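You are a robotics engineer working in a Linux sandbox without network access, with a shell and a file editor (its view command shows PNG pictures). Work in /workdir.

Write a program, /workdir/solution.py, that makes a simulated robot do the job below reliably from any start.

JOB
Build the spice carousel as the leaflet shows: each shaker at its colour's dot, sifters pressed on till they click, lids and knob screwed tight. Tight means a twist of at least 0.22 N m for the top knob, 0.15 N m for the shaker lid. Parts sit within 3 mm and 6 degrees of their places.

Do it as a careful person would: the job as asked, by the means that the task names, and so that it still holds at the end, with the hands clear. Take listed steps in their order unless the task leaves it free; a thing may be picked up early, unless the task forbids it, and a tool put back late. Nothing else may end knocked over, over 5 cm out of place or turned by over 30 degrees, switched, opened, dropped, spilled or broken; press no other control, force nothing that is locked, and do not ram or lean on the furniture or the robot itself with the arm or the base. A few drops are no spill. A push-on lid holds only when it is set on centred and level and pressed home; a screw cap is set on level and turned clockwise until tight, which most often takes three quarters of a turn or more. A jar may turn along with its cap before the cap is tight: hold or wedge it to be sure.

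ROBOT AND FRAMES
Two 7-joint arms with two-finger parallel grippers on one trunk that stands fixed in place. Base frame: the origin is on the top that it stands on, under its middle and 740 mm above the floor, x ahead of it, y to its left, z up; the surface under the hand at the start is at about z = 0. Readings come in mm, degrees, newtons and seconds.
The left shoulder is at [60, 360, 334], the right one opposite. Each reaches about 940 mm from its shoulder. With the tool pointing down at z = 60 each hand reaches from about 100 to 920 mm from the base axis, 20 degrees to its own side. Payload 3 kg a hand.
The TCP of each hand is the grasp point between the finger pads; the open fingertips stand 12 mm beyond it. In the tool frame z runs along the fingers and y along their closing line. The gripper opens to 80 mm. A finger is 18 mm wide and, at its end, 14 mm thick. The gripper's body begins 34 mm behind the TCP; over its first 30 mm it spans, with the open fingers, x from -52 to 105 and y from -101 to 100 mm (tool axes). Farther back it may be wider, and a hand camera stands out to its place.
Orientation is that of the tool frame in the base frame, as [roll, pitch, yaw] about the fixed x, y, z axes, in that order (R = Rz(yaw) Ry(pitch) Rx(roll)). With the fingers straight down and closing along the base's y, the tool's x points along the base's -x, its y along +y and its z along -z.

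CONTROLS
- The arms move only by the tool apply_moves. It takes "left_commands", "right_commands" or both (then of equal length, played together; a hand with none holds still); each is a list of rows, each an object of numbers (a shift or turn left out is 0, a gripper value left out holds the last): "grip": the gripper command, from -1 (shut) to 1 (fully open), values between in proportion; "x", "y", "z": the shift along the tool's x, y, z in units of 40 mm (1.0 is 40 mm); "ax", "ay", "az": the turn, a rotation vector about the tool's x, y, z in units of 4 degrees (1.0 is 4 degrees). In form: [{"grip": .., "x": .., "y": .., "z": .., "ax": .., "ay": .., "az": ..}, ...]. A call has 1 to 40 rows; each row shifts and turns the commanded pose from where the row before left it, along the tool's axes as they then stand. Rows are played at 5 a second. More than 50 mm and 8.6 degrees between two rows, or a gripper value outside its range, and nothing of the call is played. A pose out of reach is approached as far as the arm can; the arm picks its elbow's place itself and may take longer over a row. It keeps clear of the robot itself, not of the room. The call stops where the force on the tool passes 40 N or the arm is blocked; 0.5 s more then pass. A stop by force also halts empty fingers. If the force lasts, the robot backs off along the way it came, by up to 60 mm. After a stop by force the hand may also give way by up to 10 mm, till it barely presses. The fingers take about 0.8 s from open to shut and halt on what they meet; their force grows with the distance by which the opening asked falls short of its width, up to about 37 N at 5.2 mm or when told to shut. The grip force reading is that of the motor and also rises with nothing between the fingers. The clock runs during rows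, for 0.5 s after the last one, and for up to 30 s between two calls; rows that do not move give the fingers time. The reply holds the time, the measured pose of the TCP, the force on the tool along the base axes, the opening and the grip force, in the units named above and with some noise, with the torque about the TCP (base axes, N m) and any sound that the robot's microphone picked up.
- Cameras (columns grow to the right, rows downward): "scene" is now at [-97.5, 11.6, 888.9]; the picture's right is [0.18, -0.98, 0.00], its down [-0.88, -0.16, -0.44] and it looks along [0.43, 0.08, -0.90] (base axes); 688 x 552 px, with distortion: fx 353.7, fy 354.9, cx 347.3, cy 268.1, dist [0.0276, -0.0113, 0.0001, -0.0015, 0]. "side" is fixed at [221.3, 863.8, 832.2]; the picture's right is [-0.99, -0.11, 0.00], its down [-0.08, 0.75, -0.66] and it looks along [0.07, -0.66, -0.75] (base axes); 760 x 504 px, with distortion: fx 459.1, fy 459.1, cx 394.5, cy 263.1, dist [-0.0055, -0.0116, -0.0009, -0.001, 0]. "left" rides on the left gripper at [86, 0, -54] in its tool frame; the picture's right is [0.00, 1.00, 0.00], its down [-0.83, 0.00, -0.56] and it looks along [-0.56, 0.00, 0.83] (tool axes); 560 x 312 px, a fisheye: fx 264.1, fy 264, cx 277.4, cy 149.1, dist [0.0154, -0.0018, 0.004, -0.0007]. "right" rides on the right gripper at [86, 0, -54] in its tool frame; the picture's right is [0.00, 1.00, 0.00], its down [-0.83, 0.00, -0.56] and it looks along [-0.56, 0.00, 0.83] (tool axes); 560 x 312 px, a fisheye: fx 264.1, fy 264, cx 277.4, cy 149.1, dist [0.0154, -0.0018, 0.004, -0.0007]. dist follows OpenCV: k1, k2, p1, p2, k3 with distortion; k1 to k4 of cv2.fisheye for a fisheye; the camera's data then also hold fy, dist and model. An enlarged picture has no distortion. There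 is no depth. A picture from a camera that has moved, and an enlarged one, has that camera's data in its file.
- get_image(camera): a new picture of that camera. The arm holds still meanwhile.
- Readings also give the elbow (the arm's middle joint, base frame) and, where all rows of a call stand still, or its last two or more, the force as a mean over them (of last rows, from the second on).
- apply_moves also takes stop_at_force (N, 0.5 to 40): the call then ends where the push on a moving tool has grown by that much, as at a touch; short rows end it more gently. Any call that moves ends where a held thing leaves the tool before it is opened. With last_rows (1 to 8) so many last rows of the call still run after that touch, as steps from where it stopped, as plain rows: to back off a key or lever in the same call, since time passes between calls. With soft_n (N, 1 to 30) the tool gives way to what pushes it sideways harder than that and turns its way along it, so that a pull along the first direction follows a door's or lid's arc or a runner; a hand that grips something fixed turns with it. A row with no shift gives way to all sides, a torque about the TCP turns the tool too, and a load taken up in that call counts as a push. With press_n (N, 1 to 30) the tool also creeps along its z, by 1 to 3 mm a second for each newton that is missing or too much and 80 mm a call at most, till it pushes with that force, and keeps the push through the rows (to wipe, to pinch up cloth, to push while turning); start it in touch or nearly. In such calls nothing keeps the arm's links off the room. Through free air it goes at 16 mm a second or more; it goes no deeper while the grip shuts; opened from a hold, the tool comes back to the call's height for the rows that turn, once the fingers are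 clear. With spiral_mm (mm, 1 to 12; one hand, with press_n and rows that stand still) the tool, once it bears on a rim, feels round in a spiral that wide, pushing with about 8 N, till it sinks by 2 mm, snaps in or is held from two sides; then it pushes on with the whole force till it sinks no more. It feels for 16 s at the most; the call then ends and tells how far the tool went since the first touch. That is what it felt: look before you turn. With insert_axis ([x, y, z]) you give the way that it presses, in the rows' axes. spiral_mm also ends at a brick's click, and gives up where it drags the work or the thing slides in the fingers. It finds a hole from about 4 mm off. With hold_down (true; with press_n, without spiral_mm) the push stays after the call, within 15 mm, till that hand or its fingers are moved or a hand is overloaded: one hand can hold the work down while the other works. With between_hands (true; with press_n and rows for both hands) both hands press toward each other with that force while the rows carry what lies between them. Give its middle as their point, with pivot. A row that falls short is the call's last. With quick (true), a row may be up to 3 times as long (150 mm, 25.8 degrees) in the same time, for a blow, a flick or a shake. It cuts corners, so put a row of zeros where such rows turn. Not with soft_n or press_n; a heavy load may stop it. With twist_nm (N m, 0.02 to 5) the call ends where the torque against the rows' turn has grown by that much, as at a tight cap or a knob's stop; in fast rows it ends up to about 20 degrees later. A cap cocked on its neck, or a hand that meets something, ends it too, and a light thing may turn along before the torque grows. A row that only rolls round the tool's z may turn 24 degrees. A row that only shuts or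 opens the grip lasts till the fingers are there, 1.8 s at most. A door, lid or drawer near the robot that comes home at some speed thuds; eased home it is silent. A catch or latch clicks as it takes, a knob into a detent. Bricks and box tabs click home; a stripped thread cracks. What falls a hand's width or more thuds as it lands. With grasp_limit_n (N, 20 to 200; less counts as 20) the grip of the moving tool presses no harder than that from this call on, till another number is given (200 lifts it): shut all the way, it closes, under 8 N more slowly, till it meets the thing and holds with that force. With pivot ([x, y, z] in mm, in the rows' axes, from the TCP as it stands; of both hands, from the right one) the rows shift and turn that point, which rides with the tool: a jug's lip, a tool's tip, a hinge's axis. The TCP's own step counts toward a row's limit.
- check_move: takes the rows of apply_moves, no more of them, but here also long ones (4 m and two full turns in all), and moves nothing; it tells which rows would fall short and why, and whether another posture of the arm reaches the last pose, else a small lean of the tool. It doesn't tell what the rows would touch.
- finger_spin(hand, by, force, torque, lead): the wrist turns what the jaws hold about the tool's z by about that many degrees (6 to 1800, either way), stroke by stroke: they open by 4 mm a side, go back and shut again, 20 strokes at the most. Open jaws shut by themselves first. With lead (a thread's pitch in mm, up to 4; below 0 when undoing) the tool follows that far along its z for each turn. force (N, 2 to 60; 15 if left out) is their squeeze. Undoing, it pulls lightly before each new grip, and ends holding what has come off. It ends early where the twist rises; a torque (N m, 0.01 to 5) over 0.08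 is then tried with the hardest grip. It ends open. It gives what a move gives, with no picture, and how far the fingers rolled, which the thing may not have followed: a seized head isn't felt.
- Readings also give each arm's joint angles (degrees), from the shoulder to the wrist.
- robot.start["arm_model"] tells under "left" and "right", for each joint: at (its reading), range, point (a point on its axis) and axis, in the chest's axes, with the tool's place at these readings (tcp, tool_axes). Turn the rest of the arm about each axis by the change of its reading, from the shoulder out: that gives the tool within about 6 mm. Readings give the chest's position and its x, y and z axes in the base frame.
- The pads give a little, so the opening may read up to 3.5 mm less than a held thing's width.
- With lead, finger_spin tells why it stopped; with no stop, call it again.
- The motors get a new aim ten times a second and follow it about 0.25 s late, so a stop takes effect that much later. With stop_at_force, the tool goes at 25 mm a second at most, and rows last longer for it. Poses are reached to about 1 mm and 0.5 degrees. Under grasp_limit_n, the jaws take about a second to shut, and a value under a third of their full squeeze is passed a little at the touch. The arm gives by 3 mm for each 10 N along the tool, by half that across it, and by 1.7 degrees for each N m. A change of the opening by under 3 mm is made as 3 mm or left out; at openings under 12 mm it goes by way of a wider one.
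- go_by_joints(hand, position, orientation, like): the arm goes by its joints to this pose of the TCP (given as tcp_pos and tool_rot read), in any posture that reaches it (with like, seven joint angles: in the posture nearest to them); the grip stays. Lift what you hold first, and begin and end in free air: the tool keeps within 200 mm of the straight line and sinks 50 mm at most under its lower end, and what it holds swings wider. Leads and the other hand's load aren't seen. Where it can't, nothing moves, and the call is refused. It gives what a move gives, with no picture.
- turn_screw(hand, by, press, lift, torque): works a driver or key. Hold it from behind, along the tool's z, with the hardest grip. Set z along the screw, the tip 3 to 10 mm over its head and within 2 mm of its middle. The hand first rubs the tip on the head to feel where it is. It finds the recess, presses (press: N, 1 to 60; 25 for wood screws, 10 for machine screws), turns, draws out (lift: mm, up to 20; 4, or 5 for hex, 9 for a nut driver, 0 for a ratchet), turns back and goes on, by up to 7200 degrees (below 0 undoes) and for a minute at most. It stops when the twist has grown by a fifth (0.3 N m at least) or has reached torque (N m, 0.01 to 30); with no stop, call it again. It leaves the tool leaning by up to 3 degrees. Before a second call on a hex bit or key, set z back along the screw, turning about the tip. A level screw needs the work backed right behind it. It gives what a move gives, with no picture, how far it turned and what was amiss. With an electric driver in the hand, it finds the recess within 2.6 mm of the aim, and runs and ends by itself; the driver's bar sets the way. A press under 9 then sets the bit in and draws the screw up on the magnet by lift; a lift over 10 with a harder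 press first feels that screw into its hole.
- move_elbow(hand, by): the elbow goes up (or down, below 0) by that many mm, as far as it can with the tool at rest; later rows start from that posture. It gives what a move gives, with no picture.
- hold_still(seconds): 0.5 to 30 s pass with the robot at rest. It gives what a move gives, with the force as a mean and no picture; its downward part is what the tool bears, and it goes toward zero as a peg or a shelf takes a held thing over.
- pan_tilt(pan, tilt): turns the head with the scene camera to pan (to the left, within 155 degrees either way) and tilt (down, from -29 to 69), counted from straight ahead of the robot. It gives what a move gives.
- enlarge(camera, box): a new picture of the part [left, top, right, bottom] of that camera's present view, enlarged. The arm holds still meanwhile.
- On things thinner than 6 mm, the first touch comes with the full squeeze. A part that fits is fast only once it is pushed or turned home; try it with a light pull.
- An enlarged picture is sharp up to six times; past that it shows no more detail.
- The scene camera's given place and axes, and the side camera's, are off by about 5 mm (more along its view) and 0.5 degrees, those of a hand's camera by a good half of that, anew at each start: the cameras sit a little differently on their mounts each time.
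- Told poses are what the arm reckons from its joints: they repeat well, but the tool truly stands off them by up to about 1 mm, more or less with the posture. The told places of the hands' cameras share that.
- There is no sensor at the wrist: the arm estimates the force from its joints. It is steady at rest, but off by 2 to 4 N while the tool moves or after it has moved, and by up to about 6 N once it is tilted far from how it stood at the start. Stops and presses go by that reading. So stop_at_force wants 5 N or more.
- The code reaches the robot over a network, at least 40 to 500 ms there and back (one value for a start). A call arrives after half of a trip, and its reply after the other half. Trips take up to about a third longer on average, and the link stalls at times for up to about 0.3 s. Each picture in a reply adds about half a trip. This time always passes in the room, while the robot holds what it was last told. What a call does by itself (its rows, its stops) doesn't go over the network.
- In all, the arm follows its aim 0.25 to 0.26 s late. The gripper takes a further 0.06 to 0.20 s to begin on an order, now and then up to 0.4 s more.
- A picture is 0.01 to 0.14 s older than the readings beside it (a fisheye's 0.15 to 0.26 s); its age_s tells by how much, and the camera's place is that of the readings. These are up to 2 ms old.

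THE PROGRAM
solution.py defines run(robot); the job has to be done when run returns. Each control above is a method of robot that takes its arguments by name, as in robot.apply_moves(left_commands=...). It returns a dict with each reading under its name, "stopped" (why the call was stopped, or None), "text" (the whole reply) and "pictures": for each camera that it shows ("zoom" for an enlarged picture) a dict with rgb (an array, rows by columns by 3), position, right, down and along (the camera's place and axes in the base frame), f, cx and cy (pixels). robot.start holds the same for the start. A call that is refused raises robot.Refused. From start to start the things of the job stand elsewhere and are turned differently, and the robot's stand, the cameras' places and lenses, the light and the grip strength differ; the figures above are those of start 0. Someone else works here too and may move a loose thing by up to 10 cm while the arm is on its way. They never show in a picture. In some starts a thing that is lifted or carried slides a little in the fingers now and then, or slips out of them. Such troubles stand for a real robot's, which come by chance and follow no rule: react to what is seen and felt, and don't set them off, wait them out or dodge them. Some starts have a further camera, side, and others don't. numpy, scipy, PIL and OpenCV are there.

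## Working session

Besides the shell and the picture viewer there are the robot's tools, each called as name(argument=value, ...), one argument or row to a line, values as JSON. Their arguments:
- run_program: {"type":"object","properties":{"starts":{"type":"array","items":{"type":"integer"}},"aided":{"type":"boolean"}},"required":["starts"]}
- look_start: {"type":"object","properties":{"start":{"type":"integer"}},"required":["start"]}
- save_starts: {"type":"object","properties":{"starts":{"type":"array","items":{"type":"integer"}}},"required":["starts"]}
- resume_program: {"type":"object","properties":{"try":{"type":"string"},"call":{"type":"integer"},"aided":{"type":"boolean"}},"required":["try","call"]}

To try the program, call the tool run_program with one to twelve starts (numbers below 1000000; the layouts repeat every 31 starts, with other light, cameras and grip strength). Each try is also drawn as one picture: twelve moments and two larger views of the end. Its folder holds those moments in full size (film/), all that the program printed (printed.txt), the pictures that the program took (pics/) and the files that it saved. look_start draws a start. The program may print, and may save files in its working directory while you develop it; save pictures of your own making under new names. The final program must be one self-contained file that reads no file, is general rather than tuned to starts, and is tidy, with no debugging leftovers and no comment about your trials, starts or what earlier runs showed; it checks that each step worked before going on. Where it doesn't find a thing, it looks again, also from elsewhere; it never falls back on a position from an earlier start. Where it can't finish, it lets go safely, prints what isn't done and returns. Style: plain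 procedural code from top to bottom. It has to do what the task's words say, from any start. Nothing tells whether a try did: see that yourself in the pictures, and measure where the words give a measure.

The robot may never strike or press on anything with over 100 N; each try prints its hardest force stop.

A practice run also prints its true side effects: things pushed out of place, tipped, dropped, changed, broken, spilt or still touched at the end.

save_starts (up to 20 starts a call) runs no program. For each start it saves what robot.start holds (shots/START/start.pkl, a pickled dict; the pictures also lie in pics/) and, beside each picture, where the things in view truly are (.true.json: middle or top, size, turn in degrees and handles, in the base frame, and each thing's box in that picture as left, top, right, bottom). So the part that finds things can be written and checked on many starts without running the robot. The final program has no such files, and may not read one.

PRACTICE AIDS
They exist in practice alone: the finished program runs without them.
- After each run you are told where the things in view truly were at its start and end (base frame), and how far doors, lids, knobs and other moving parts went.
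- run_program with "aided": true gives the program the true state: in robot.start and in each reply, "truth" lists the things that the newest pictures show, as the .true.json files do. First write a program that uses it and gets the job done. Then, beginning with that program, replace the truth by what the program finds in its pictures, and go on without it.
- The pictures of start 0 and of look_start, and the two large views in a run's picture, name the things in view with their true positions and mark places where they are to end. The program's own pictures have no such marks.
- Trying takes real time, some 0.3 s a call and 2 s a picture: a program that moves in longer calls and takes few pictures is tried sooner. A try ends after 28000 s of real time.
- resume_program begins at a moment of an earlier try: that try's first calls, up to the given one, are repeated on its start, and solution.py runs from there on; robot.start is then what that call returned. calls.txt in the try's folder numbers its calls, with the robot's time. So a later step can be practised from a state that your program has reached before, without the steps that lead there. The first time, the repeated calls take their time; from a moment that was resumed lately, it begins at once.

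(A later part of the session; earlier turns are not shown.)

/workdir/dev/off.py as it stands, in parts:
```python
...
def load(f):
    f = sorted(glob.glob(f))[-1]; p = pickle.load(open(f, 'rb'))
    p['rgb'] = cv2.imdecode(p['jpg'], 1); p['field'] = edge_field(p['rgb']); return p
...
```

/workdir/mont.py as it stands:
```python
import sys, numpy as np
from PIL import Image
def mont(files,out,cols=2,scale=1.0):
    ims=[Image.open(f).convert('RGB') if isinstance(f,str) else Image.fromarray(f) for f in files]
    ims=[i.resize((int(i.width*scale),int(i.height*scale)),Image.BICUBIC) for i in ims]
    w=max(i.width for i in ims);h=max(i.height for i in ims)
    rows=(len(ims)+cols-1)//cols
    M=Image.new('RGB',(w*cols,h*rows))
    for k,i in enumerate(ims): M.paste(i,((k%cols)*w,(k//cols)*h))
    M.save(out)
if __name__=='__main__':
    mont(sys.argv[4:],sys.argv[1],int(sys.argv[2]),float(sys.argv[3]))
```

```bash
cd /workdir && cat dev/debug.py dev/mk dev/build.py dev/off.py dev/show; ls runs | tail -20; ls runs/016_start6 | head -30
```

```text
# ================================================================ development logging
import pickle, os, time, traceback
np.set_printoptions(precision=1, suppress=True, linewidth=200)
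DBG = dict(n=0, depth=0)
def log(*a):
    with open('log.txt', 'a') as f: print('%6.1f c%d' % (bot.get('time_s', 0), DBG.get('calls', 0)), ' ' * DBG['depth'], *a, file=f)
def ps(pose): return '(%.1f %.1f %.1f y%.1f t%.1f)' % (*pose[:3, 3], bearing(pose[:3, 0]), tilt_of(pose))
def hs(pose): return '(%.1f %.1f %.1f h%.1f l%.1f)' % (*pose[:3, 3], heading_of(pose), lean_of(pose))
def keep(pic, name, items=(), **extra):
    DBG['n'] += 1
    d = {k: v for k, v in pic.items() if k not in ('field', 'rgb')}
    d.update(jpg=cv2.imencode('.jpg', pic['rgb'], [1, 93])[1], items=[(k, p.copy()) for k, p in items], **extra)
    pickle.dump(d, open('e%03d_%s.pkl' % (DBG['n'], name), 'wb'))
    return 'e%03d' % DBG['n']
def traced(name, before=None, after=None):
    inner = globals()[name]
    def outer(*a, **k):
        if before: log(name, before(*a, **k)); DBG['depth'] += 1
        try: r = inner(*a, **k)
        except Exception as e:
            if not getattr(e, 'logged', 0): log('!!', name, repr(e)[:300]); e.logged = 1
            raise
        finally:
            if before: DBG['depth'] -= 1
        if after: log(name, '->', after(r, *a, **k))
        return r
    globals()[name] = outer
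_call = call
def call(control, **k):
    r = _call(control, **k); DBG['calls'] = DBG.get('calls', 0) + 1
    std = ('time_s', 'left_', 'right_', 'chest', 'head', 'left joints', 'right joints', 'stopped in')
    rest = [l[:200] for l in r['text'].splitlines() if not l.startswith(std)] if control != 'enlarge' else []
    if r['stopped'] or rest:
        h = k.get('hand') or ('left' if 'left_commands' in k else 'right')
        log('  .', (r['stopped'] or '').split(';')[0].replace('the force on the tool changed by as much as was asked', 'touch')[11:170], rest or '', hs(tool(h)), 'F', r[h + '_wrist_force'], 'M', r[h + '_moment'], 'gap', gap_of(h))
    return r
def st(h): return '%s F%s M%s gap %s' % (hs(tool(h)), bot[h + '_wrist_force'], bot[h + '_moment'], gap_of(h))
traced('take_in', None, lambda r, p: keep(p, 'wide', [(t['kind'], t['pose']) for t in things], room=list(room), fitted=[(t['kind'], t['pose']) for t in fitted()]) + ' ' + ' '.join('%s(%.0f,%.0f)' % (t['kind'], *place_of(t)[:2]) for t in loose() if t['seen'] == bot['time_s'] and 'tool' in p) + ' | %d loose' % len(loose()))
traced('locate', None, lambda r, h, t, *a: '%s %s %s was %s w %.2f' % (keep(bot['picture'], t['kind'], [(t['kind'], r[0])], guess=t['pose'], others=[(o['kind'], o['pose']) for o in things if o is not t]), t['kind'], ps(r[0]), ps(t['pose']), r[1]))
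traced('fit_in_hand', None, lambda r, p, kind, pose, reach: '%s %s reach %s shift %s turn %s w %.2f' % (keep(p, 'held' + kind, [(kind, r[0])], guess=pose), kind, reach, (r[0][:3, 3] - pose[:3, 3]) @ p['tool'][:3, :3], rotation_vector(r[0] @ inverse(pose)) @ p['tool'][:3, :3], r[1]))
traced('calibrate', lambda h: h, lambda r, h: np.array2string(hands[h]['mount'], precision=2))
traced('correct_head', None, lambda r, o, f: '%s %s leaflet %s table %s' % (keep(o, 'overview', room=list(room)), ps(bot['head_error']), ps(inverse(room[2][0])), [float(bot['table'][k]) for k in ('back', 'right', 'left')]))
traced('choose_site', None, lambda r, f: '%s foot %s' % (r, place_of(f)))
traced('plan_carry', None, lambda r, t, s: '%s %s %s' % (t['kind'], place_of(t), r and (r[0], hs(r[1]), ps(seat_pose(r[2])))))
traced('fit_next', lambda k: '=========== ' + k)
traced('take', lambda h, t, g: h + ' ' + t['kind'], lambda r, h, *a: st(h))
traced('bring', lambda h, s: h, lambda r, h, s: 'stroke %s over %.1f off %s %s J %s' % (r, height_over(h, s), ((tool(h) @ hands[h]['load']['grip'])[:2, 3] - seat_pose(s)[:2, 3]), st(h), joints_of(h).round()))
traced('turn_stroke', None, lambda r, h, *a: '%s %s' % (r, st(h)))
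traced('twist', None, lambda r, h: '%.2f %s' % (r, hs(tool(h))))
traced('press_home', None, lambda r, h, l: '%s %s' % (r, st(h)))
traced('read_dots', None, lambda r, p, rack: '%s %s' % (r, [shade(colour_round(p, rack['pose'] @ turn(z=72 * k) @ shift(DOT_RADIUS, 0, 30), 3, 0), table_colour(p)).round(2).tolist() for k in range(5)]))
traced('open_seats', None, lambda r, t: '%s %s' % (t.get('spice'), t['shade'].round(2).tolist()) if t['kind'] == 'shaker' else len(r))
traced('recover', lambda: '')
traced('search', None, None); traced('travel', None, None); traced('check_seated', None, None)
_persist = persist
def persist(step, *a):
    pickle.dump((things, hands, room, {k: v for k, v in bot.items() if k not in ('robot', 'pictures', 'picture')}, DBG, bot['robot'].start), open('state_c%04d.pkl' % DBG.get('calls', 0), 'wb'))
    return _persist(step, *a)
RESUME = None
def restore(robot):
    t, h, r, b, d, start = pickle.load(open(RESUME, 'rb'))
    now = {k: v for k, v in robot.start.items() if k != 'pictures'}
    robot.start.update(start)
    things[:] = t; hands.update(h); room[:] = r; bot.update(b, robot=robot); bot.update(now); DBG.update(d)
_set_up, _survey = set_up, survey
def set_up(robot): restore(robot) if RESUME else _set_up(robot)
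def survey(): RESUME or _survey()
_run = run
def run(robot):
    t0 = time.process_time()
    try: _run(robot)
    except Exception: log(traceback.format_exc()); raise
    log('END cpu %.0f' % (time.process_time() - t0), [(t['kind'], t.get('spice'), ps(t['pose'])) for t in fitted()])
#!/bin/bash
# mk [run call]: builds the logging version, optionally resuming from a checkpoint
cd /workdir; python3 dev/build.py dev/debug.py
if [ -n "$1" ]; then f=$(ls /workdir/runs/$1*/state_c$(printf %04d $2).pkl); sed -i "s#^RESUME = None#RESUME = '$f'#" solution.py; echo $f; fi
#!/usr/bin/env python3
"""build.py [extra files...]: concatenates src/p*.py (+ extras) into solution.py"""
import glob, sys
parts = sorted(glob.glob('/workdir/src/p*.py')) + sys.argv[1:]
text = ''.join(open(f).read() for f in parts).rstrip('\n') + '\n'
compile(text, 'solution.py', 'exec')
open('/workdir/solution.py', 'w').write(text)
print(len(text.splitlines()), 'lines')
# offline helpers: loads the src parts as one namespace
import glob, pickle, sys, time, json
import numpy as np
np.set_printoptions(precision=2, suppress=True, linewidth=170)
for _f in sorted(glob.glob('/workdir/src/p*.py')):
    exec(compile(open(_f).read(), _f, 'exec'))
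sys.path.insert(0, '/workdir')
from mont import mont
def oldpic(f, d=np.zeros(6), gap=80):
    p = pickle.load(open(f, 'rb')) if isinstance(f, str) else f
    R = np.c_[p['right'], p['down'], p['along']]; u, _, vt = np.linalg.svd(R)
    C = np.eye(4); C[:3, :3] = u @ vt; C[:3, 3] = p['position']
    C = C @ shift(*d[:3]) @ turn(*d[3:])
    hand = []
    if 'tcp' in p:
        T = np.eye(4); T[:3, 3], T[:3, :3] = p['tcp']; hand = hand_solids(T, gap)
    return dict(rgb=p['rgb'], camera=C, f=p['f'], centre=np.array([p['cx'], p['cy']]), field=edge_field(p['rgb']), hand=hand)
def overlay(pic, items, scale=1.0):
    im = cv2.resize(pic['rgb'], None, fx=scale, fy=scale, interpolation=cv2.INTER_CUBIC)
    for kind, pose in items:
        pts = edges_in_view(pic, kind, pose)[0]
        for u in (project(pic, carry(pose, pts)) + 0.5) * scale - 0.5:
            cv2.circle(im, (int(u[0] * 16), int(u[1] * 16)), 14, (0, 255, 0), -1, cv2.LINE_AA, 4)
    return im
def startpic(s, cam='scene'):
    p = pickle.load(open('/workdir/shots/%d/start.pkl' % s, 'rb'))['pictures'].get(cam)
    if p is None: return None
    K = np.array([[p['f'], 0, p['cx']], [0, p['fy'], p['cy']], [0, 0, 1]]); K2 = K.copy(); K2[1, 1] = p['f']
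    rgb = cv2.undistort(p['rgb'], K, np.array(p['dist']), None, K2)
    return picture_from(dict(p, rgb=rgb), told_camera(p), [])
def topview(pic, z=0, x=(-50, 900), y=(-750, 900), res=2.5):
    X, Y = np.meshgrid(np.arange(x[1], x[0], -res), np.arange(y[1], y[0], -res), indexing='ij')
    return sample(pic['rgb'], project(pic, np.dstack([X, Y, 0 * X + z])))
def truth_of(s):
    seen = {}
    for f in glob.glob(f'/workdir/shots/{s}/pics/*.true.json'):
        for t in json.load(open(f))['things']: seen[(t['name'], tuple(t['centre']))] = t
    short = {'carousel foot': 'foot', 'glide ring': 'ring', 'jar rack': 'rack', 'handle sleeve': 'sleeve', 'top knob': 'knob', 'shaker lid': 'lid', 'sifter': 'sifter'}
    return [(short.get(n, 'shaker'), n.split()[0], np.array(c[:2]), t['yaw']) for (n, c), t in seen.items()]
def survey_of(s):
    d = pickle.load(open(sorted(glob.glob('/workdir/runs/*_start%d/survey.pkl' % s))[-1], 'rb'))
    for p in d['pics']: p['field'] = edge_field(p['rgb'])
    return d
def load(f):
    f = sorted(glob.glob(f))[-1]; p = pickle.load(open(f, 'rb'))
    p['rgb'] = cv2.imdecode(p['jpg'], 1); p['field'] = edge_field(p['rgb']); return p
def show(run, numbers, cols=3, scale=0.75, plain=False):
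    ims = []
    for n in numbers:
        p = load('/workdir/runs/%s*/e%03d_*.pkl' % (run, n)); im = p['rgb'].copy()
        for kind, pose in ([] if plain else p['items']):
            pts = edges_in_view(p, kind, pose)[0][::2]
            for u in project(p, carry(pose, pts)): cv2.circle(im, (int(u[0] * 16), int(u[1] * 16)), 16, (0, 255, 0), -1, cv2.LINE_AA, 4)
        cv2.putText(im, str(n), (5, 25), 0, 0.9, (255, 255, 0), 2); ims.append(im)
    mont(ims, '/workdir/v/a.png', cols, scale)
#!/usr/bin/env python3
import sys
exec(open('/workdir/dev/off.py').read())
a=[x for x in sys.argv[2:] if x!='plain']
n=len(a); show(sys.argv[1],[int(x) for x in a],2 if n<=4 else 3 if n<=6 else 4,1 if n<=2 else .75 if n<=6 else .55,'plain' in sys.argv)
004_start0
005_start0
006_start0
007_start6
008_start6
009_start6
010_start6
011_start6
012_start6
013_start6
014_start0
014_start13
014_start2
014_start3
014_start5
014_start8
015_start6
016_start0
016_start2
016_start6
calls.txt
e001_wide.pkl
e002_wide.pkl
e003_wide.pkl
e004_wide.pkl
e005_wide.pkl
e006_wide.pkl
e007_wide.pkl
e008_wide.pkl
e009_wide.pkl
e010_sifter.pkl
e011_sifter.pkl
e012_sifter.pkl
e013_sifter.pkl
e014_sifter.pkl
e015_sifter.pkl
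e016_sifter.pkl
e017_wide.pkl
e018_wide.pkl
e019_sifter.pkl
e020_sifter.pkl
e021_sifter.pkl
e022_sifter.pkl
e023_sifter.pkl
e024_sifter.pkl
e025_sifter.pkl
e026_wide.pkl
e027_overview.pkl
e028_wide.pkl
e029_wide.pkl
```

View /workdir/start0/pics/000_scene.png

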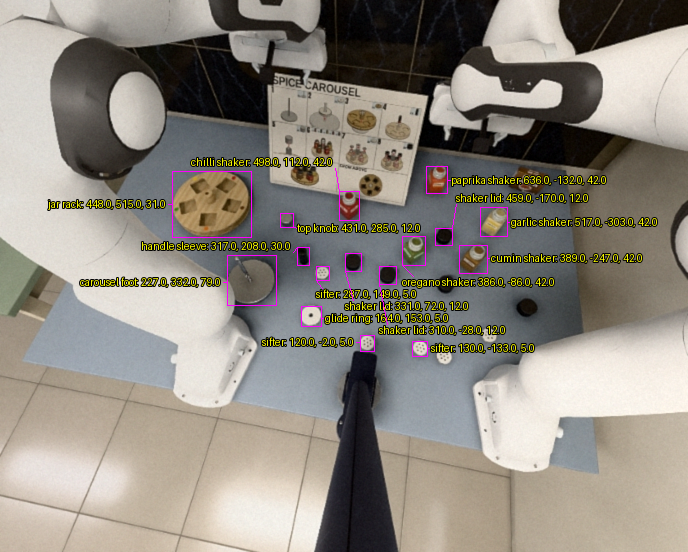

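View /workdir/start0/pics/000_side.png

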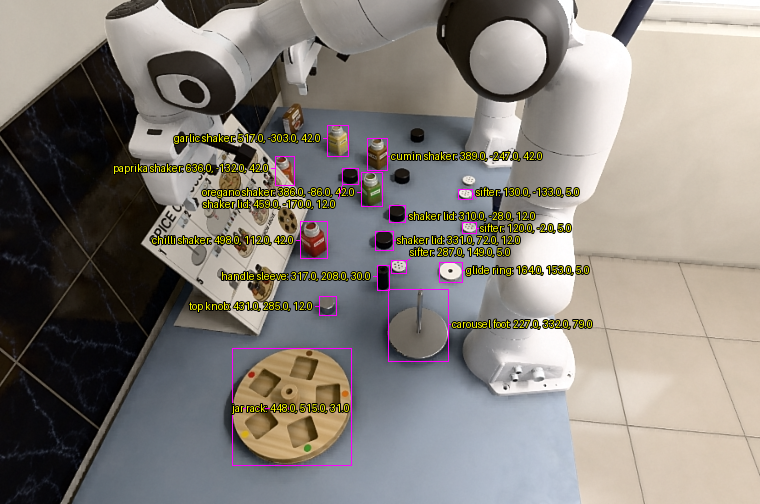

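```bash
cd /workdir && cut -c1-230 runs/016_start6/log.txt | tail -75; head -5 runs/016_start6/calls.txt | cut -c1-300
```

```text
 275.0 c127    locate -> e050 foot (280.7 118.2 -1.7 y0.0 t0.0) was (280.0 117.6 0.0 y0.0 t0.0) w 0.72
 278.1 c129    fit_in_hand -> e051 ring reach 2 shift [ 0.  -0.1 -0. ] turn [-0.  0. -0.] w 0.71
 284.5 c131   bring -> stroke 0 over 98.0 off [-0.   0.3] (280.4 118.6 125.5 h199.8 l-0.0) F[0.0, 1.0, -1.8] M[-0.28, 0.0, 0.14] gap 49.1 J [ 67.  16.  -2. 132.   1.  32.  45.]
 286.0 c132     .  ['heard: thud'] (280.4 118.6 125.6 h199.9 l0.0) F [0.0, 1.0, -1.6] M [-0.27, 0.01, 0.14] gap 64.0
 287.9 c134   locate -> e052 ring (280.0 118.5 14.1 y0.0 t0.0) was (280.7 118.2 14.3 y0.0 t0.0) w 0.73
 287.9 c134  fit_next =========== rack
 295.5 c137   take_in -> e053 rack(395,551) | 19 loose
 295.5 c137   open_seats -> 1
 295.5 c137   plan_carry -> rack [395.4 551.5  -1.1] ('left', '(395.4 551.5 58.0 h208.9 l-12.0)', '(280.7 118.2 23.3 y0.0 t0.0)')
 302.7 c139   locate -> e054 foot (280.6 117.9 -1.2 y0.0 t0.0) was (280.7 118.2 0.0 y0.0 t0.0) w 0.69
 302.7 c139   take left rack
 307.6 c141    locate -> e055 rack (395.2 551.7 -1.1 y-11.1 t0.0) was (395.4 551.5 -1.1 y-11.1 t0.0) w 0.76
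 312.9 c145    fit_in_hand -> e056 rack reach 2 shift [-0.1 -0.2  0.9] turn [-0.  -0.1  0.2] w 0.76
 315.5 c146   take -> (406.9 558.3 126.0 h209.1 l-12.2) F[2.2, -0.9, -5.9] M[0.05, 0.32, -0.11] gap 29.6
 315.5 c146   bring left
 322.2 c148    fit_in_hand -> e057 rack reach 2 shift [-0.  -0.3  0. ] turn [-0.   0.1  0.1] w 0.77
 324.6 c150    fit_in_hand -> e058 rack reach 2 shift [ 0. -0. -0.] turn [-0. -0. -0.] w 0.78
 334.0 c152   bring -> stroke 0 over 45.2 off [-1.1  0.4] (279.0 118.9 125.6 h150.5 l-12.0) F[1.6, -0.8, -3.4] M[0.05, 0.08, -0.02] gap 29.6 J [  9.  -9.  40. 162.  16.  38.   5.]
 337.2 c155   locate -> e059 rack (279.4 118.3 22.1 y1.9 t0.0) was (280.6 117.9 23.3 y0.0 t0.0) w 0.80
 337.2 c155  fit_next =========== sleeve
 348.6 c158   take_in -> e060 sleeve(281,317) sifter(459,141) knob(503,317) | 18 loose
 348.6 c158   open_seats -> 1
 348.6 c158   plan_carry -> sleeve [280.5 317.2   0.3] ('right', '(280.5 317.2 54.0 h230.0 l-0.0)', '(279.4 118.3 85.3 y1.9 t0.0)')
 348.6 c158   take right sleeve
 356.7 c160    locate -> e061 sleeve (281.0 317.2 -0.2 y0.0 t0.0) was (280.5 317.2 0.3 y0.0 t0.0) w 0.78
 362.1 c164    fit_in_hand -> e062 sleeve reach 2 shift [-0.  -0.  -0.4] turn [ 0.  -0.3  0. ] w 0.67
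 364.7 c165   take -> (281.2 316.8 123.1 h229.8 l-0.3) F[-0.2, 0.0, -2.0] M[-0.03, -0.16, -0.17] gap 25.4
 364.7 c165   bring right
 370.1 c167    fit_in_hand -> e063 sleeve reach 2 shift [ 0.1 -0.  -0.1] turn [ 0. -0. -0.] w 0.71
 370.1 c168    locate -> e064 rack (279.2 118.1 22.5 y1.9 t0.0) was (279.4 118.3 23.3 y1.9 t0.0) w 0.79
 373.4 c170    fit_in_hand -> e065 sleeve reach 2 shift [ 0.  0. -0.] turn [-0. -0. -0.] w 0.73
 381.7 c172   bring -> stroke 0 over -0.6 off [-0.1  0.1] (279.5 118.4 138.1 h231.5 l-0.5) F[-0.1, -1.5, 2.9] M[0.12, -0.18, 0.17] gap 25.4 J [ -3.  39.  69. 128. -51.  49.  48.]
 385.3 c175   locate -> e066 sleeve (279.2 118.1 84.8 y1.9 t0.0) was (279.2 118.1 85.3 y1.9 t0.0) w 0.80
 385.3 c175  fit_next =========== knob
 390.2 c176     . row 11 (right hand): the arm was blocked (forearm on something outside) ['the right forearm leant on something, up to 125 N', 'hardest press of base, trunk or arm so far: 97 N', 'stops so far: 1'] (440.5 -175.0 3
 390.2 c176   !! travel Setback('the right hand was stopped: stopped in row 11 (right hand): the arm was blocked (forearm on something outside); the commanded pose is now the measured one')
 390.2 c176  recover 
 390.2 c176  fit_next =========== knob
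 392.8 c177     . row 3 (right hand): the arm was blocked (forearm on something outside) ['the right forearm leant on something, up to 132 N', 'hardest press of base, trunk or arm so far: 97 N', 'stops so far: 2'] (440.6 -186.6 33
 392.8 c177   !! travel Setback('the right hand was stopped: stopped in row 3 (right hand): the arm was blocked (forearm on something outside); the commanded pose is now the measured one')
 392.8 c177  recover 
 392.8 c177  fit_next =========== knob
 395.4 c178     . row 3 (right hand): the arm was blocked (forearm on something outside) ['the right forearm leant on something, up to 120 N', 'hardest press of base, trunk or arm so far: 97 N', 'stops so far: 3'] (440.4 -197.2 34
 395.4 c178   !! travel Setback('the right hand was stopped: stopped in row 3 (right hand): the arm was blocked (forearm on something outside); the commanded pose is now the measured one')
 395.4 c178  recover 
 395.4 c178  fit_next =========== knob
 397.2 c179     . row 4 (right hand): the arm was blocked (forearm on something outside) ['the right forearm leant on something, up to 216 N', 'hardest press of base, trunk or arm so far: 207 N', 'stops so far: 4'] (439.8 -215.1 3
 397.2 c179   !! travel Setback('the right hand was stopped: stopped in row 4 (right hand): the arm was blocked (forearm on something outside); the commanded pose is now the measured one')
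 397.2 c179  recover 
 397.2 c179  fit_next =========== knob
 399.3 c180     . row 2 (right hand): the arm was blocked (forearm on something outside) ['the right forearm leant on something, up to 36 N', 'hardest press of base, trunk or arm so far: 207 N', 'stops so far: 5'] (439.5 -214.6 35
 399.3 c180   !! travel Setback('the right hand was stopped: stopped in row 2 (right hand): the arm was blocked (forearm on something outside); the commanded pose is now the measured one')
 399.3 c180  recover 
 399.3 c180  fit_next =========== knob
 401.6 c181     . row 3 (right hand): the arm was blocked (forearm on something outside) ['the right forearm leant on something, up to 102 N', 'hardest press of base, trunk or arm so far: 207 N', 'stops so far: 6'] (439.3 -226.0 3
 401.6 c181   !! travel Setback('the right hand was stopped: stopped in row 3 (right hand): the arm was blocked (forearm on something outside); the commanded pose is now the measured one')
 401.6 c181  recover 
 401.6 c181  fit_next =========== knob
 404.0 c182     . row 3 (right hand): the arm was blocked (forearm on something outside) ['the right forearm leant on something, up to 95 N', 'hardest press of base, trunk or arm so far: 207 N', 'stops so far: 7'] (439.6 -240.0 36
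 404.0 c182   !! travel Setback('the right hand was stopped: stopped in row 3 (right hand): the arm was blocked (forearm on something outside); the commanded pose is now the measured one')
 406.4 c183    . row 4 (right hand): the arm was blocked (forearm on something outside) ['the right forearm leant on something, up to 48 N', 'hardest press of base, trunk or arm so far: 207 N', 'stops so far: 8'] (439.2 -261.3 371
 406.4 c183  Traceback (most recent call last):
  File "solution.py", line 1713, in run
    try: _run(robot)
         ~~~~^^^^^^^
  File "solution.py", line 1637, in run
    park(hand)
    ~~~~^^^^^^
  File "solution.py", line 1072, in park
    go(hand, route(hand, goal, 80), 80, rest=1)
    ~~^^^^^^^^^^^^^^^^^^^^^^^^^^^^^^^^^^^^^^^^^
  File "solution.py", line 1064, in go
    raise Setback('the %s hand was stopped: %s' % (hand, stopped))
<run_path>.Setback: the right hand was stopped: stopped in row 4 (right hand): the arm was blocked (forearm on something outside); the commanded pose is now the measured one

1 1.2 s apply_moves
2 6.5 s apply_moves
3 8.0 s apply_moves
4 9.7 s apply_moves
5 10.1 s enlarge
```

```bash
cd /workdir && python3 -c "
import pickle
s=pickle.load(open('shots/6/start.pkl','rb'))
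for h in ('left','right'):
    m=s['arm_model'][h]
    for k,v in m.items(): print(h,k,v)
"; grep -n "go_by_joints\|move_elbow" runs/01*/calls.txt | cut -c1-250 | head -20
```

```text
left at [23.35, 5.03, 6.72, 115.44, -0.66, 59.58, 30.39]
left range [[-164.0, 164.0], [-99.0, 99.0], [-164.0, 164.0], [6.0, 174.0], [-164.0, 164.0], [-33.0, 179.0], [-209.0, 119.0]]
left point [[60.0, 360.0, 0.0], [60.0, 360.0, 0.0], [85.4, 349.0, 314.8], [156.5, 307.8, 307.6], [478.7, 120.1, 184.3], [478.7, 120.1, 184.3], [554.6, 75.6, 77.3]]
left axis [[0.0, 0.0, -1.0], [0.3963, 0.9181, 0.0], [-0.0804, 0.0347, -0.9962], [0.5005, 0.8657, -0.0102], [-0.7438, 0.4361, 0.5065], [0.5056, 0.8628, -0.0003], [0.0003, 0.0002, 1.0]]
left slides [False, False, False, False, False, False, False]
left tcp [554.6, 75.6, -22.7]
left tool_axes [[-1.0, -0.0004, 0.0003], [-0.0004, 1.0, -0.0002], [-0.0003, -0.0002, -1.0]]
right at [3.81, -22.45, 2.95, 146.47, 1.35, 55.96, 5.77]
right range [[-164.0, 164.0], [-99.0, 99.0], [-164.0, 164.0], [6.0, 174.0], [-164.0, 164.0], [-33.0, 179.0], [-209.0, 119.0]]
right point [[60.0, -360.0, 0.0], [60.0, -360.0, 0.0], [-60.4, -368.0, 292.1], [15.3, -358.7, 323.5], [377.6, -320.1, 176.9], [377.6, -320.1, 176.9], [465.2, -311.3, 69.9]]
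right axis [[0.0, 0.0, 1.0], [-0.0664, 0.9978, 0.0], [-0.3811, -0.0253, 0.9242], [-0.1138, 0.9933, -0.0197], [0.8245, 0.0834, -0.5598], [-0.1007, 0.9949, -0.0001], [0.0, -0.0001, -1.0]]
right slides [False, False, False, False, False, False, False]
right tcp [465.2, -311.3, -30.1]
right tool_axes [[-1.0, -0.0002, 0.0], [-0.0002, 1.0, -0.0001], [0.0, -0.0001, -1.0]]
runs/015_start6/calls.txt:15:15 35.0 s go_by_joints
runs/015_start6/calls.txt:36:36 88.0 s go_by_joints
runs/016_start0/calls.txt:16:16 33.4 s go_by_joints
runs/016_start0/calls.txt:29:29 67.0 s go_by_joints
runs/016_start0/calls.txt:42:42 101.7 s go_by_joints
runs/016_start0/calls.txt:55:55 135.5 s go_by_joints
runs/016_start0/calls.txt:68:68 169.4 s go_by_joints
runs/016_start0/calls.txt:81:81 203.7 s go_by_joints
runs/016_start0/calls.txt:94:94 237.9 s go_by_joints
runs/016_start2/calls.txt:15:15 35.0 s go_by_joints
runs/016_start2/calls.txt:36:36 85.7 s go_by_joints
runs/016_start2/calls.txt:59:59 137.1 s go_by_joints
runs/016_start2/calls.txt:63:63 147.5 s go_by_joints
runs/016_start6/calls.txt:15:15 35.3 s go_by_joints
runs/016_start6/calls.txt:36:36 88.0 s go_by_joints
runs/016_start6/calls.txt:56:56 131.9 s go_by_joints
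runs/016_start6/calls.txt:61:61 144.0 s go_by_joints
runs/016_start6/calls.txt:66:66 155.6 s go_by_joints
runs/016_start6/calls.txt:71:71 167.5 s go_by_joints
```

```bash
cd /workdir && grep -B1 -A1 go_by_joints runs/016_start6/calls.txt | head -40 | tr '\n' ';'; echo; cut -c1-200 runs/016_start2/log.txt | sed -n 25,80p
```

```text
14 33.6 s apply_moves;15 35.3 s go_by_joints;16 36.6 s apply_moves;--;35 86.0 s apply_moves;36 88.0 s go_by_joints;37 89.3 s apply_moves;--;55 130.4 s apply_moves;56 131.9 s go_by_joints;57 133.2 s apply_moves;--;60 141.8 s apply_moves;61 144.0 s go_by_joints;62 145.2 s apply_moves;--;65 153.3 s apply_moves;66 155.6 s go_by_joints;67 156.9 s apply_moves;--;70 165.7 s apply_moves;71 167.5 s go_by_joints;72 168.7 s apply_moves;
 104.4 c46   locate -> e022 lid (260.8 37.3 0.8 y0.0 t0.0) was (261.3 37.0 1.1 y0.0 t0.0) w 0.75
 109.0 c48   locate -> e023 lid (261.1 36.9 1.3 y0.0 t0.0) was (261.3 37.0 1.1 y0.0 t0.0) w 0.73
 113.2 c50   locate -> e024 lid (261.2 36.3 0.4 y0.0 t0.0) was (261.3 37.0 1.1 y0.0 t0.0) w 0.74
 115.8 c52   locate -> e025 lid (260.9 36.2 1.4 y0.0 t0.0) was (261.3 37.0 1.1 y0.0 t0.0) w 0.75
 121.3 c54   take_in -> e026 foot(159,190) shaker(401,180) shaker(429,4) lid(260,36) lid(362,-50) lid(371,87) lid(301,-126) sifter(82,36) sifter(178,-110) sifter(168,62) | 19 loose
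 121.3 c54  calibrate -> [ 0.44 -0.2   1.33 -0.07  0.03 -0.14]
 121.3 c54  correct_head -> e027 (8.0 -3.8 -0.0 y-0.1 t0.3) leaflet (589.7 287.9 130.5 y-4.0 t61.0) table [725.0, -485.0, 855.0]
 126.7 c56  take_in -> e028 foot(158,188) lid(260,36) lid(301,-126) sifter(168,61) sifter(178,-110) sifter(115,-103) sifter(170,-170) sifter(83,36) | 19 loose
 138.3 c61  take_in -> e029 rack(269,583) ring(206,363) knob(402,325) | 20 loose
 148.7 c65  take_in -> e030 foot(158,191) ring(204,363) lid(261,39) sifter(83,38) sifter(179,-106) sifter(169,63) | 20 loose
 148.7 c65  choose_site -> [320. 140.   0.] foot [157.9 191.    0.5]
 160.3 c68  take_in -> e031 shaker(402,180) shaker(429,4) lid(371,88) lid(362,-49) lid(260,37) sleeve(398,269) sifter(168,62) knob(402,321) | 20 loose
 166.4 c70  take_in -> e032 shaker(402,181) ring(207,361) lid(372,89) lid(261,37) sleeve(399,269) knob(404,322) | 20 loose
 166.4 c70  plan_carry -> shaker [402.1 180.6  -0.7] ('right', '(402.1 180.6 76.0 h236.5 l-0.0)', '(560.0 -20.0 0.0 y0.0 t0.0)')
 166.4 c70  take right shaker
 172.8 c72   locate -> e033 shaker (401.4 180.5 0.0 y-3.7 t0.0) was (402.1 180.6 -0.7 y-3.5 t0.0) w 0.79
 178.7 c76   fit_in_hand -> e034 shaker reach 2 shift [-0.3  0.1  0.9] turn [-0.2 -0.  -0.3] w 0.71
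 181.1 c77  take -> (401.2 179.7 145.4 h236.8 l-0.4) F[-0.1, -0.2, -1.0] M[-0.05, 0.16, -0.01] gap 34.8
 181.1 c77  bring right
 185.0 c79   fit_in_hand -> e035 shaker reach 2 shift [-0.4  0.  -0.6] turn [-0.  -0.6  0.1] w 0.75
 187.7 c81   fit_in_hand -> e036 shaker reach 2 shift [0.1 0.2 0.1] turn [-0.   0.1  0.1] w 0.72
 190.9 c83  bring -> stroke 0 over 0.4 off [0.8 0.6] (560.8 -20.2 75.2 h240.5 l-0.6) F[-0.8, -0.4, 2.3] M[-0.15, 0.01, 0.25] gap 34.8 J [ 44.  33. -10. 114.   9.  34. -32.]
 197.1 c87  take_in -> e037 shaker(429,4) ring(205,362) lid(371,88) lid(362,-49) lid(260,37) sleeve(398,269) sifter(168,62) knob(401,321) | 20 loose
 201.3 c89  take_in -> e038 shaker(430,4) lid(371,87) lid(260,37) lid(362,-49) sleeve(398,269) sifter(168,62) knob(402,320) | 20 loose
 201.3 c89  plan_carry -> lid [371.2  87.2   1. ] ('right', '(371.2 87.2 22.0 h260.0 l-0.0)', '(600.0 -140.0 0.0 y0.0 t0.0)')
 201.3 c89  take right lid
 207.4 c91   locate -> e039 lid (371.3 87.5 -0.8 y0.0 t0.0) was (371.2 87.2 1.0 y0.0 t0.0) w 0.74
 212.6 c95   fit_in_hand -> e040 lid reach 2 shift [-1.  -0.1  1.1] turn [-0.  -0.7 -0. ] w 0.68
 215.0 c96  take -> (370.7 87.9 92.7 h260.2 l-0.0) F[-1.1, -0.7, -0.2] M[0.05, -0.15, 0.34] gap 42.7
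 215.0 c96  bring right
 220.4 c98   fit_in_hand -> e041 lid reach 2 shift [0.1 0.  0.2] turn [-0.   0.1  0. ] w 0.62
 223.2 c100   fit_in_hand -> e042 lid reach 2 shift [-0.3 -0.1  0.1] turn [ 0.  -0.1  0. ] w 0.67
 226.5 c102  bring -> stroke 0 over -0.2 off [0.5 0.3] (600.6 -139.7 22.3 h139.9 l0.4) F[0.6, -0.1, 2.1] M[-0.14, 0.44, 0.31] gap 42.7 J [ 46.  40. -22. 116.  29.  29.  43.]
 233.8 c106  take_in -> e043 shaker(429,4) ring(205,362) lid(362,-49) lid(260,37) sleeve(399,269) sifter(168,62) knob(402,321) | 20 loose
 238.2 c108  take_in -> e044 foot(159,190) shaker(430,4) lid(261,36) lid(362,-50) lid(302,-126) sifter(82,36) sifter(178,-110) sifter(169,62) | 20 loose
 238.2 c108  plan_carry -> lid [260.8  36.3   1.1] ('right', '(260.8 36.3 22.0 h240.0 l-0.0)', '(240.0 -20.0 0.0 y0.0 t0.0)')
 238.2 c108  take right lid
 243.3 c110   locate -> e045 lid (260.6 36.7 -0.3 y0.0 t0.0) was (260.8 36.3 1.1 y0.0 t0.0) w 0.76
 248.9 c114   fit_in_hand -> e046 lid reach 2 shift [-0.5 -0.1  0.9] turn [-0.  -0.6 -0. ] w 0.66
 251.2 c115  take -> (260.9 37.2 92.3 h240.1 l0.1) F[0.1, -1.0, -0.8] M[-0.04, 0.03, 0.0] gap 43.0
 251.2 c115  bring right
 253.6 c117   fit_in_hand -> e047 lid reach 2 shift [-0.3  0.  -0.1] turn [ 0.  -0.2  0. ] w 0.70
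 256.3 c119   fit_in_hand -> e048 lid reach 2 shift [-0.1 -0.   0.2] turn [-0.  0. -0.] w 0.68
 259.9 c121     . row 3 (right hand): touch  (239.8 -19.8 22.0 h240.1 l0.1) F [0.0, 0.1, 0.0] M [-0.04, -0.12, 0.28] gap 43.0
 259.9 c121  bring -> stroke 0 over -0.1 off [-0.1  0.4] (239.8 -19.8 22.0 h240.1 l0.1) F[0.0, 0.1, 0.0] M[-0.04, -0.12, 0.28] gap 43.0 J [ 67.  19.  -2. 156.  11.   5.  -6.]
 266.5 c125  take_in -> e049 shaker(430,4) ring(205,361) lid(362,-49) lid(246,-11) sleeve(399,269) sifter(169,62) knob(402,321) | 20 loose
 278.4 c128  take_in -> e050 foot(158,191) ring(204,363) lid(240,-17) sifter(83,37) sifter(179,-106) sifter(169,63) | 20 loose
 278.4 c128  plan_carry -> foot [157.9 190.9   0.5] ('right', '(157.9 190.9 128.0 h60.0 l-12.0)', '(320.0 140.0 0.0 y0.0 t0.0)')
 278.4 c128  take right foot
 290.5 c130     . row 5 (right hand): the arm was blocked (forearm on something outside) ['the right forearm leant on something, up to 25 N', 'stops so far: 1'] (413.7 -305.5 389.8 h193.0 l-0.8) F [-1
 290.5 c130   !! travel Setback('the right hand was stopped: stopped in row 5 (right hand): the arm was blocked (forearm on something outside); the commanded pose is now the measured one')
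 290.5 c130  recover 
 294.7 c131    .  ['stops so far: 1'] (337.7 173.4 268.3 h242.6 l-25.0) F [-0.5, 0.4, -0.7] M [0.01, 0.03, 0.24] gap 79.7
 294.7 c132  take_in -> e051 shaker(429,4) ring(205,362) lid(362,-49) lid(245,-11) sleeve(398,269) sifter(168,62) knob(402,321) | 20 loose
 301.0 c133    .  ['stops so far: 1'] (430.0 -330.5 400.0 h180.1 l0.0) F [0.7, 0.1, -0.6] M [-0.1, 0.38, 0.3] gap 79.7
 306.5 c134    .  ['stops so far: 1'] (176.8 158.1 268.2 h119.8 l-24.9) F [-1.7, -1.8, 0.5] M [0.08, -0.12, -0.08] gap 79.9
```

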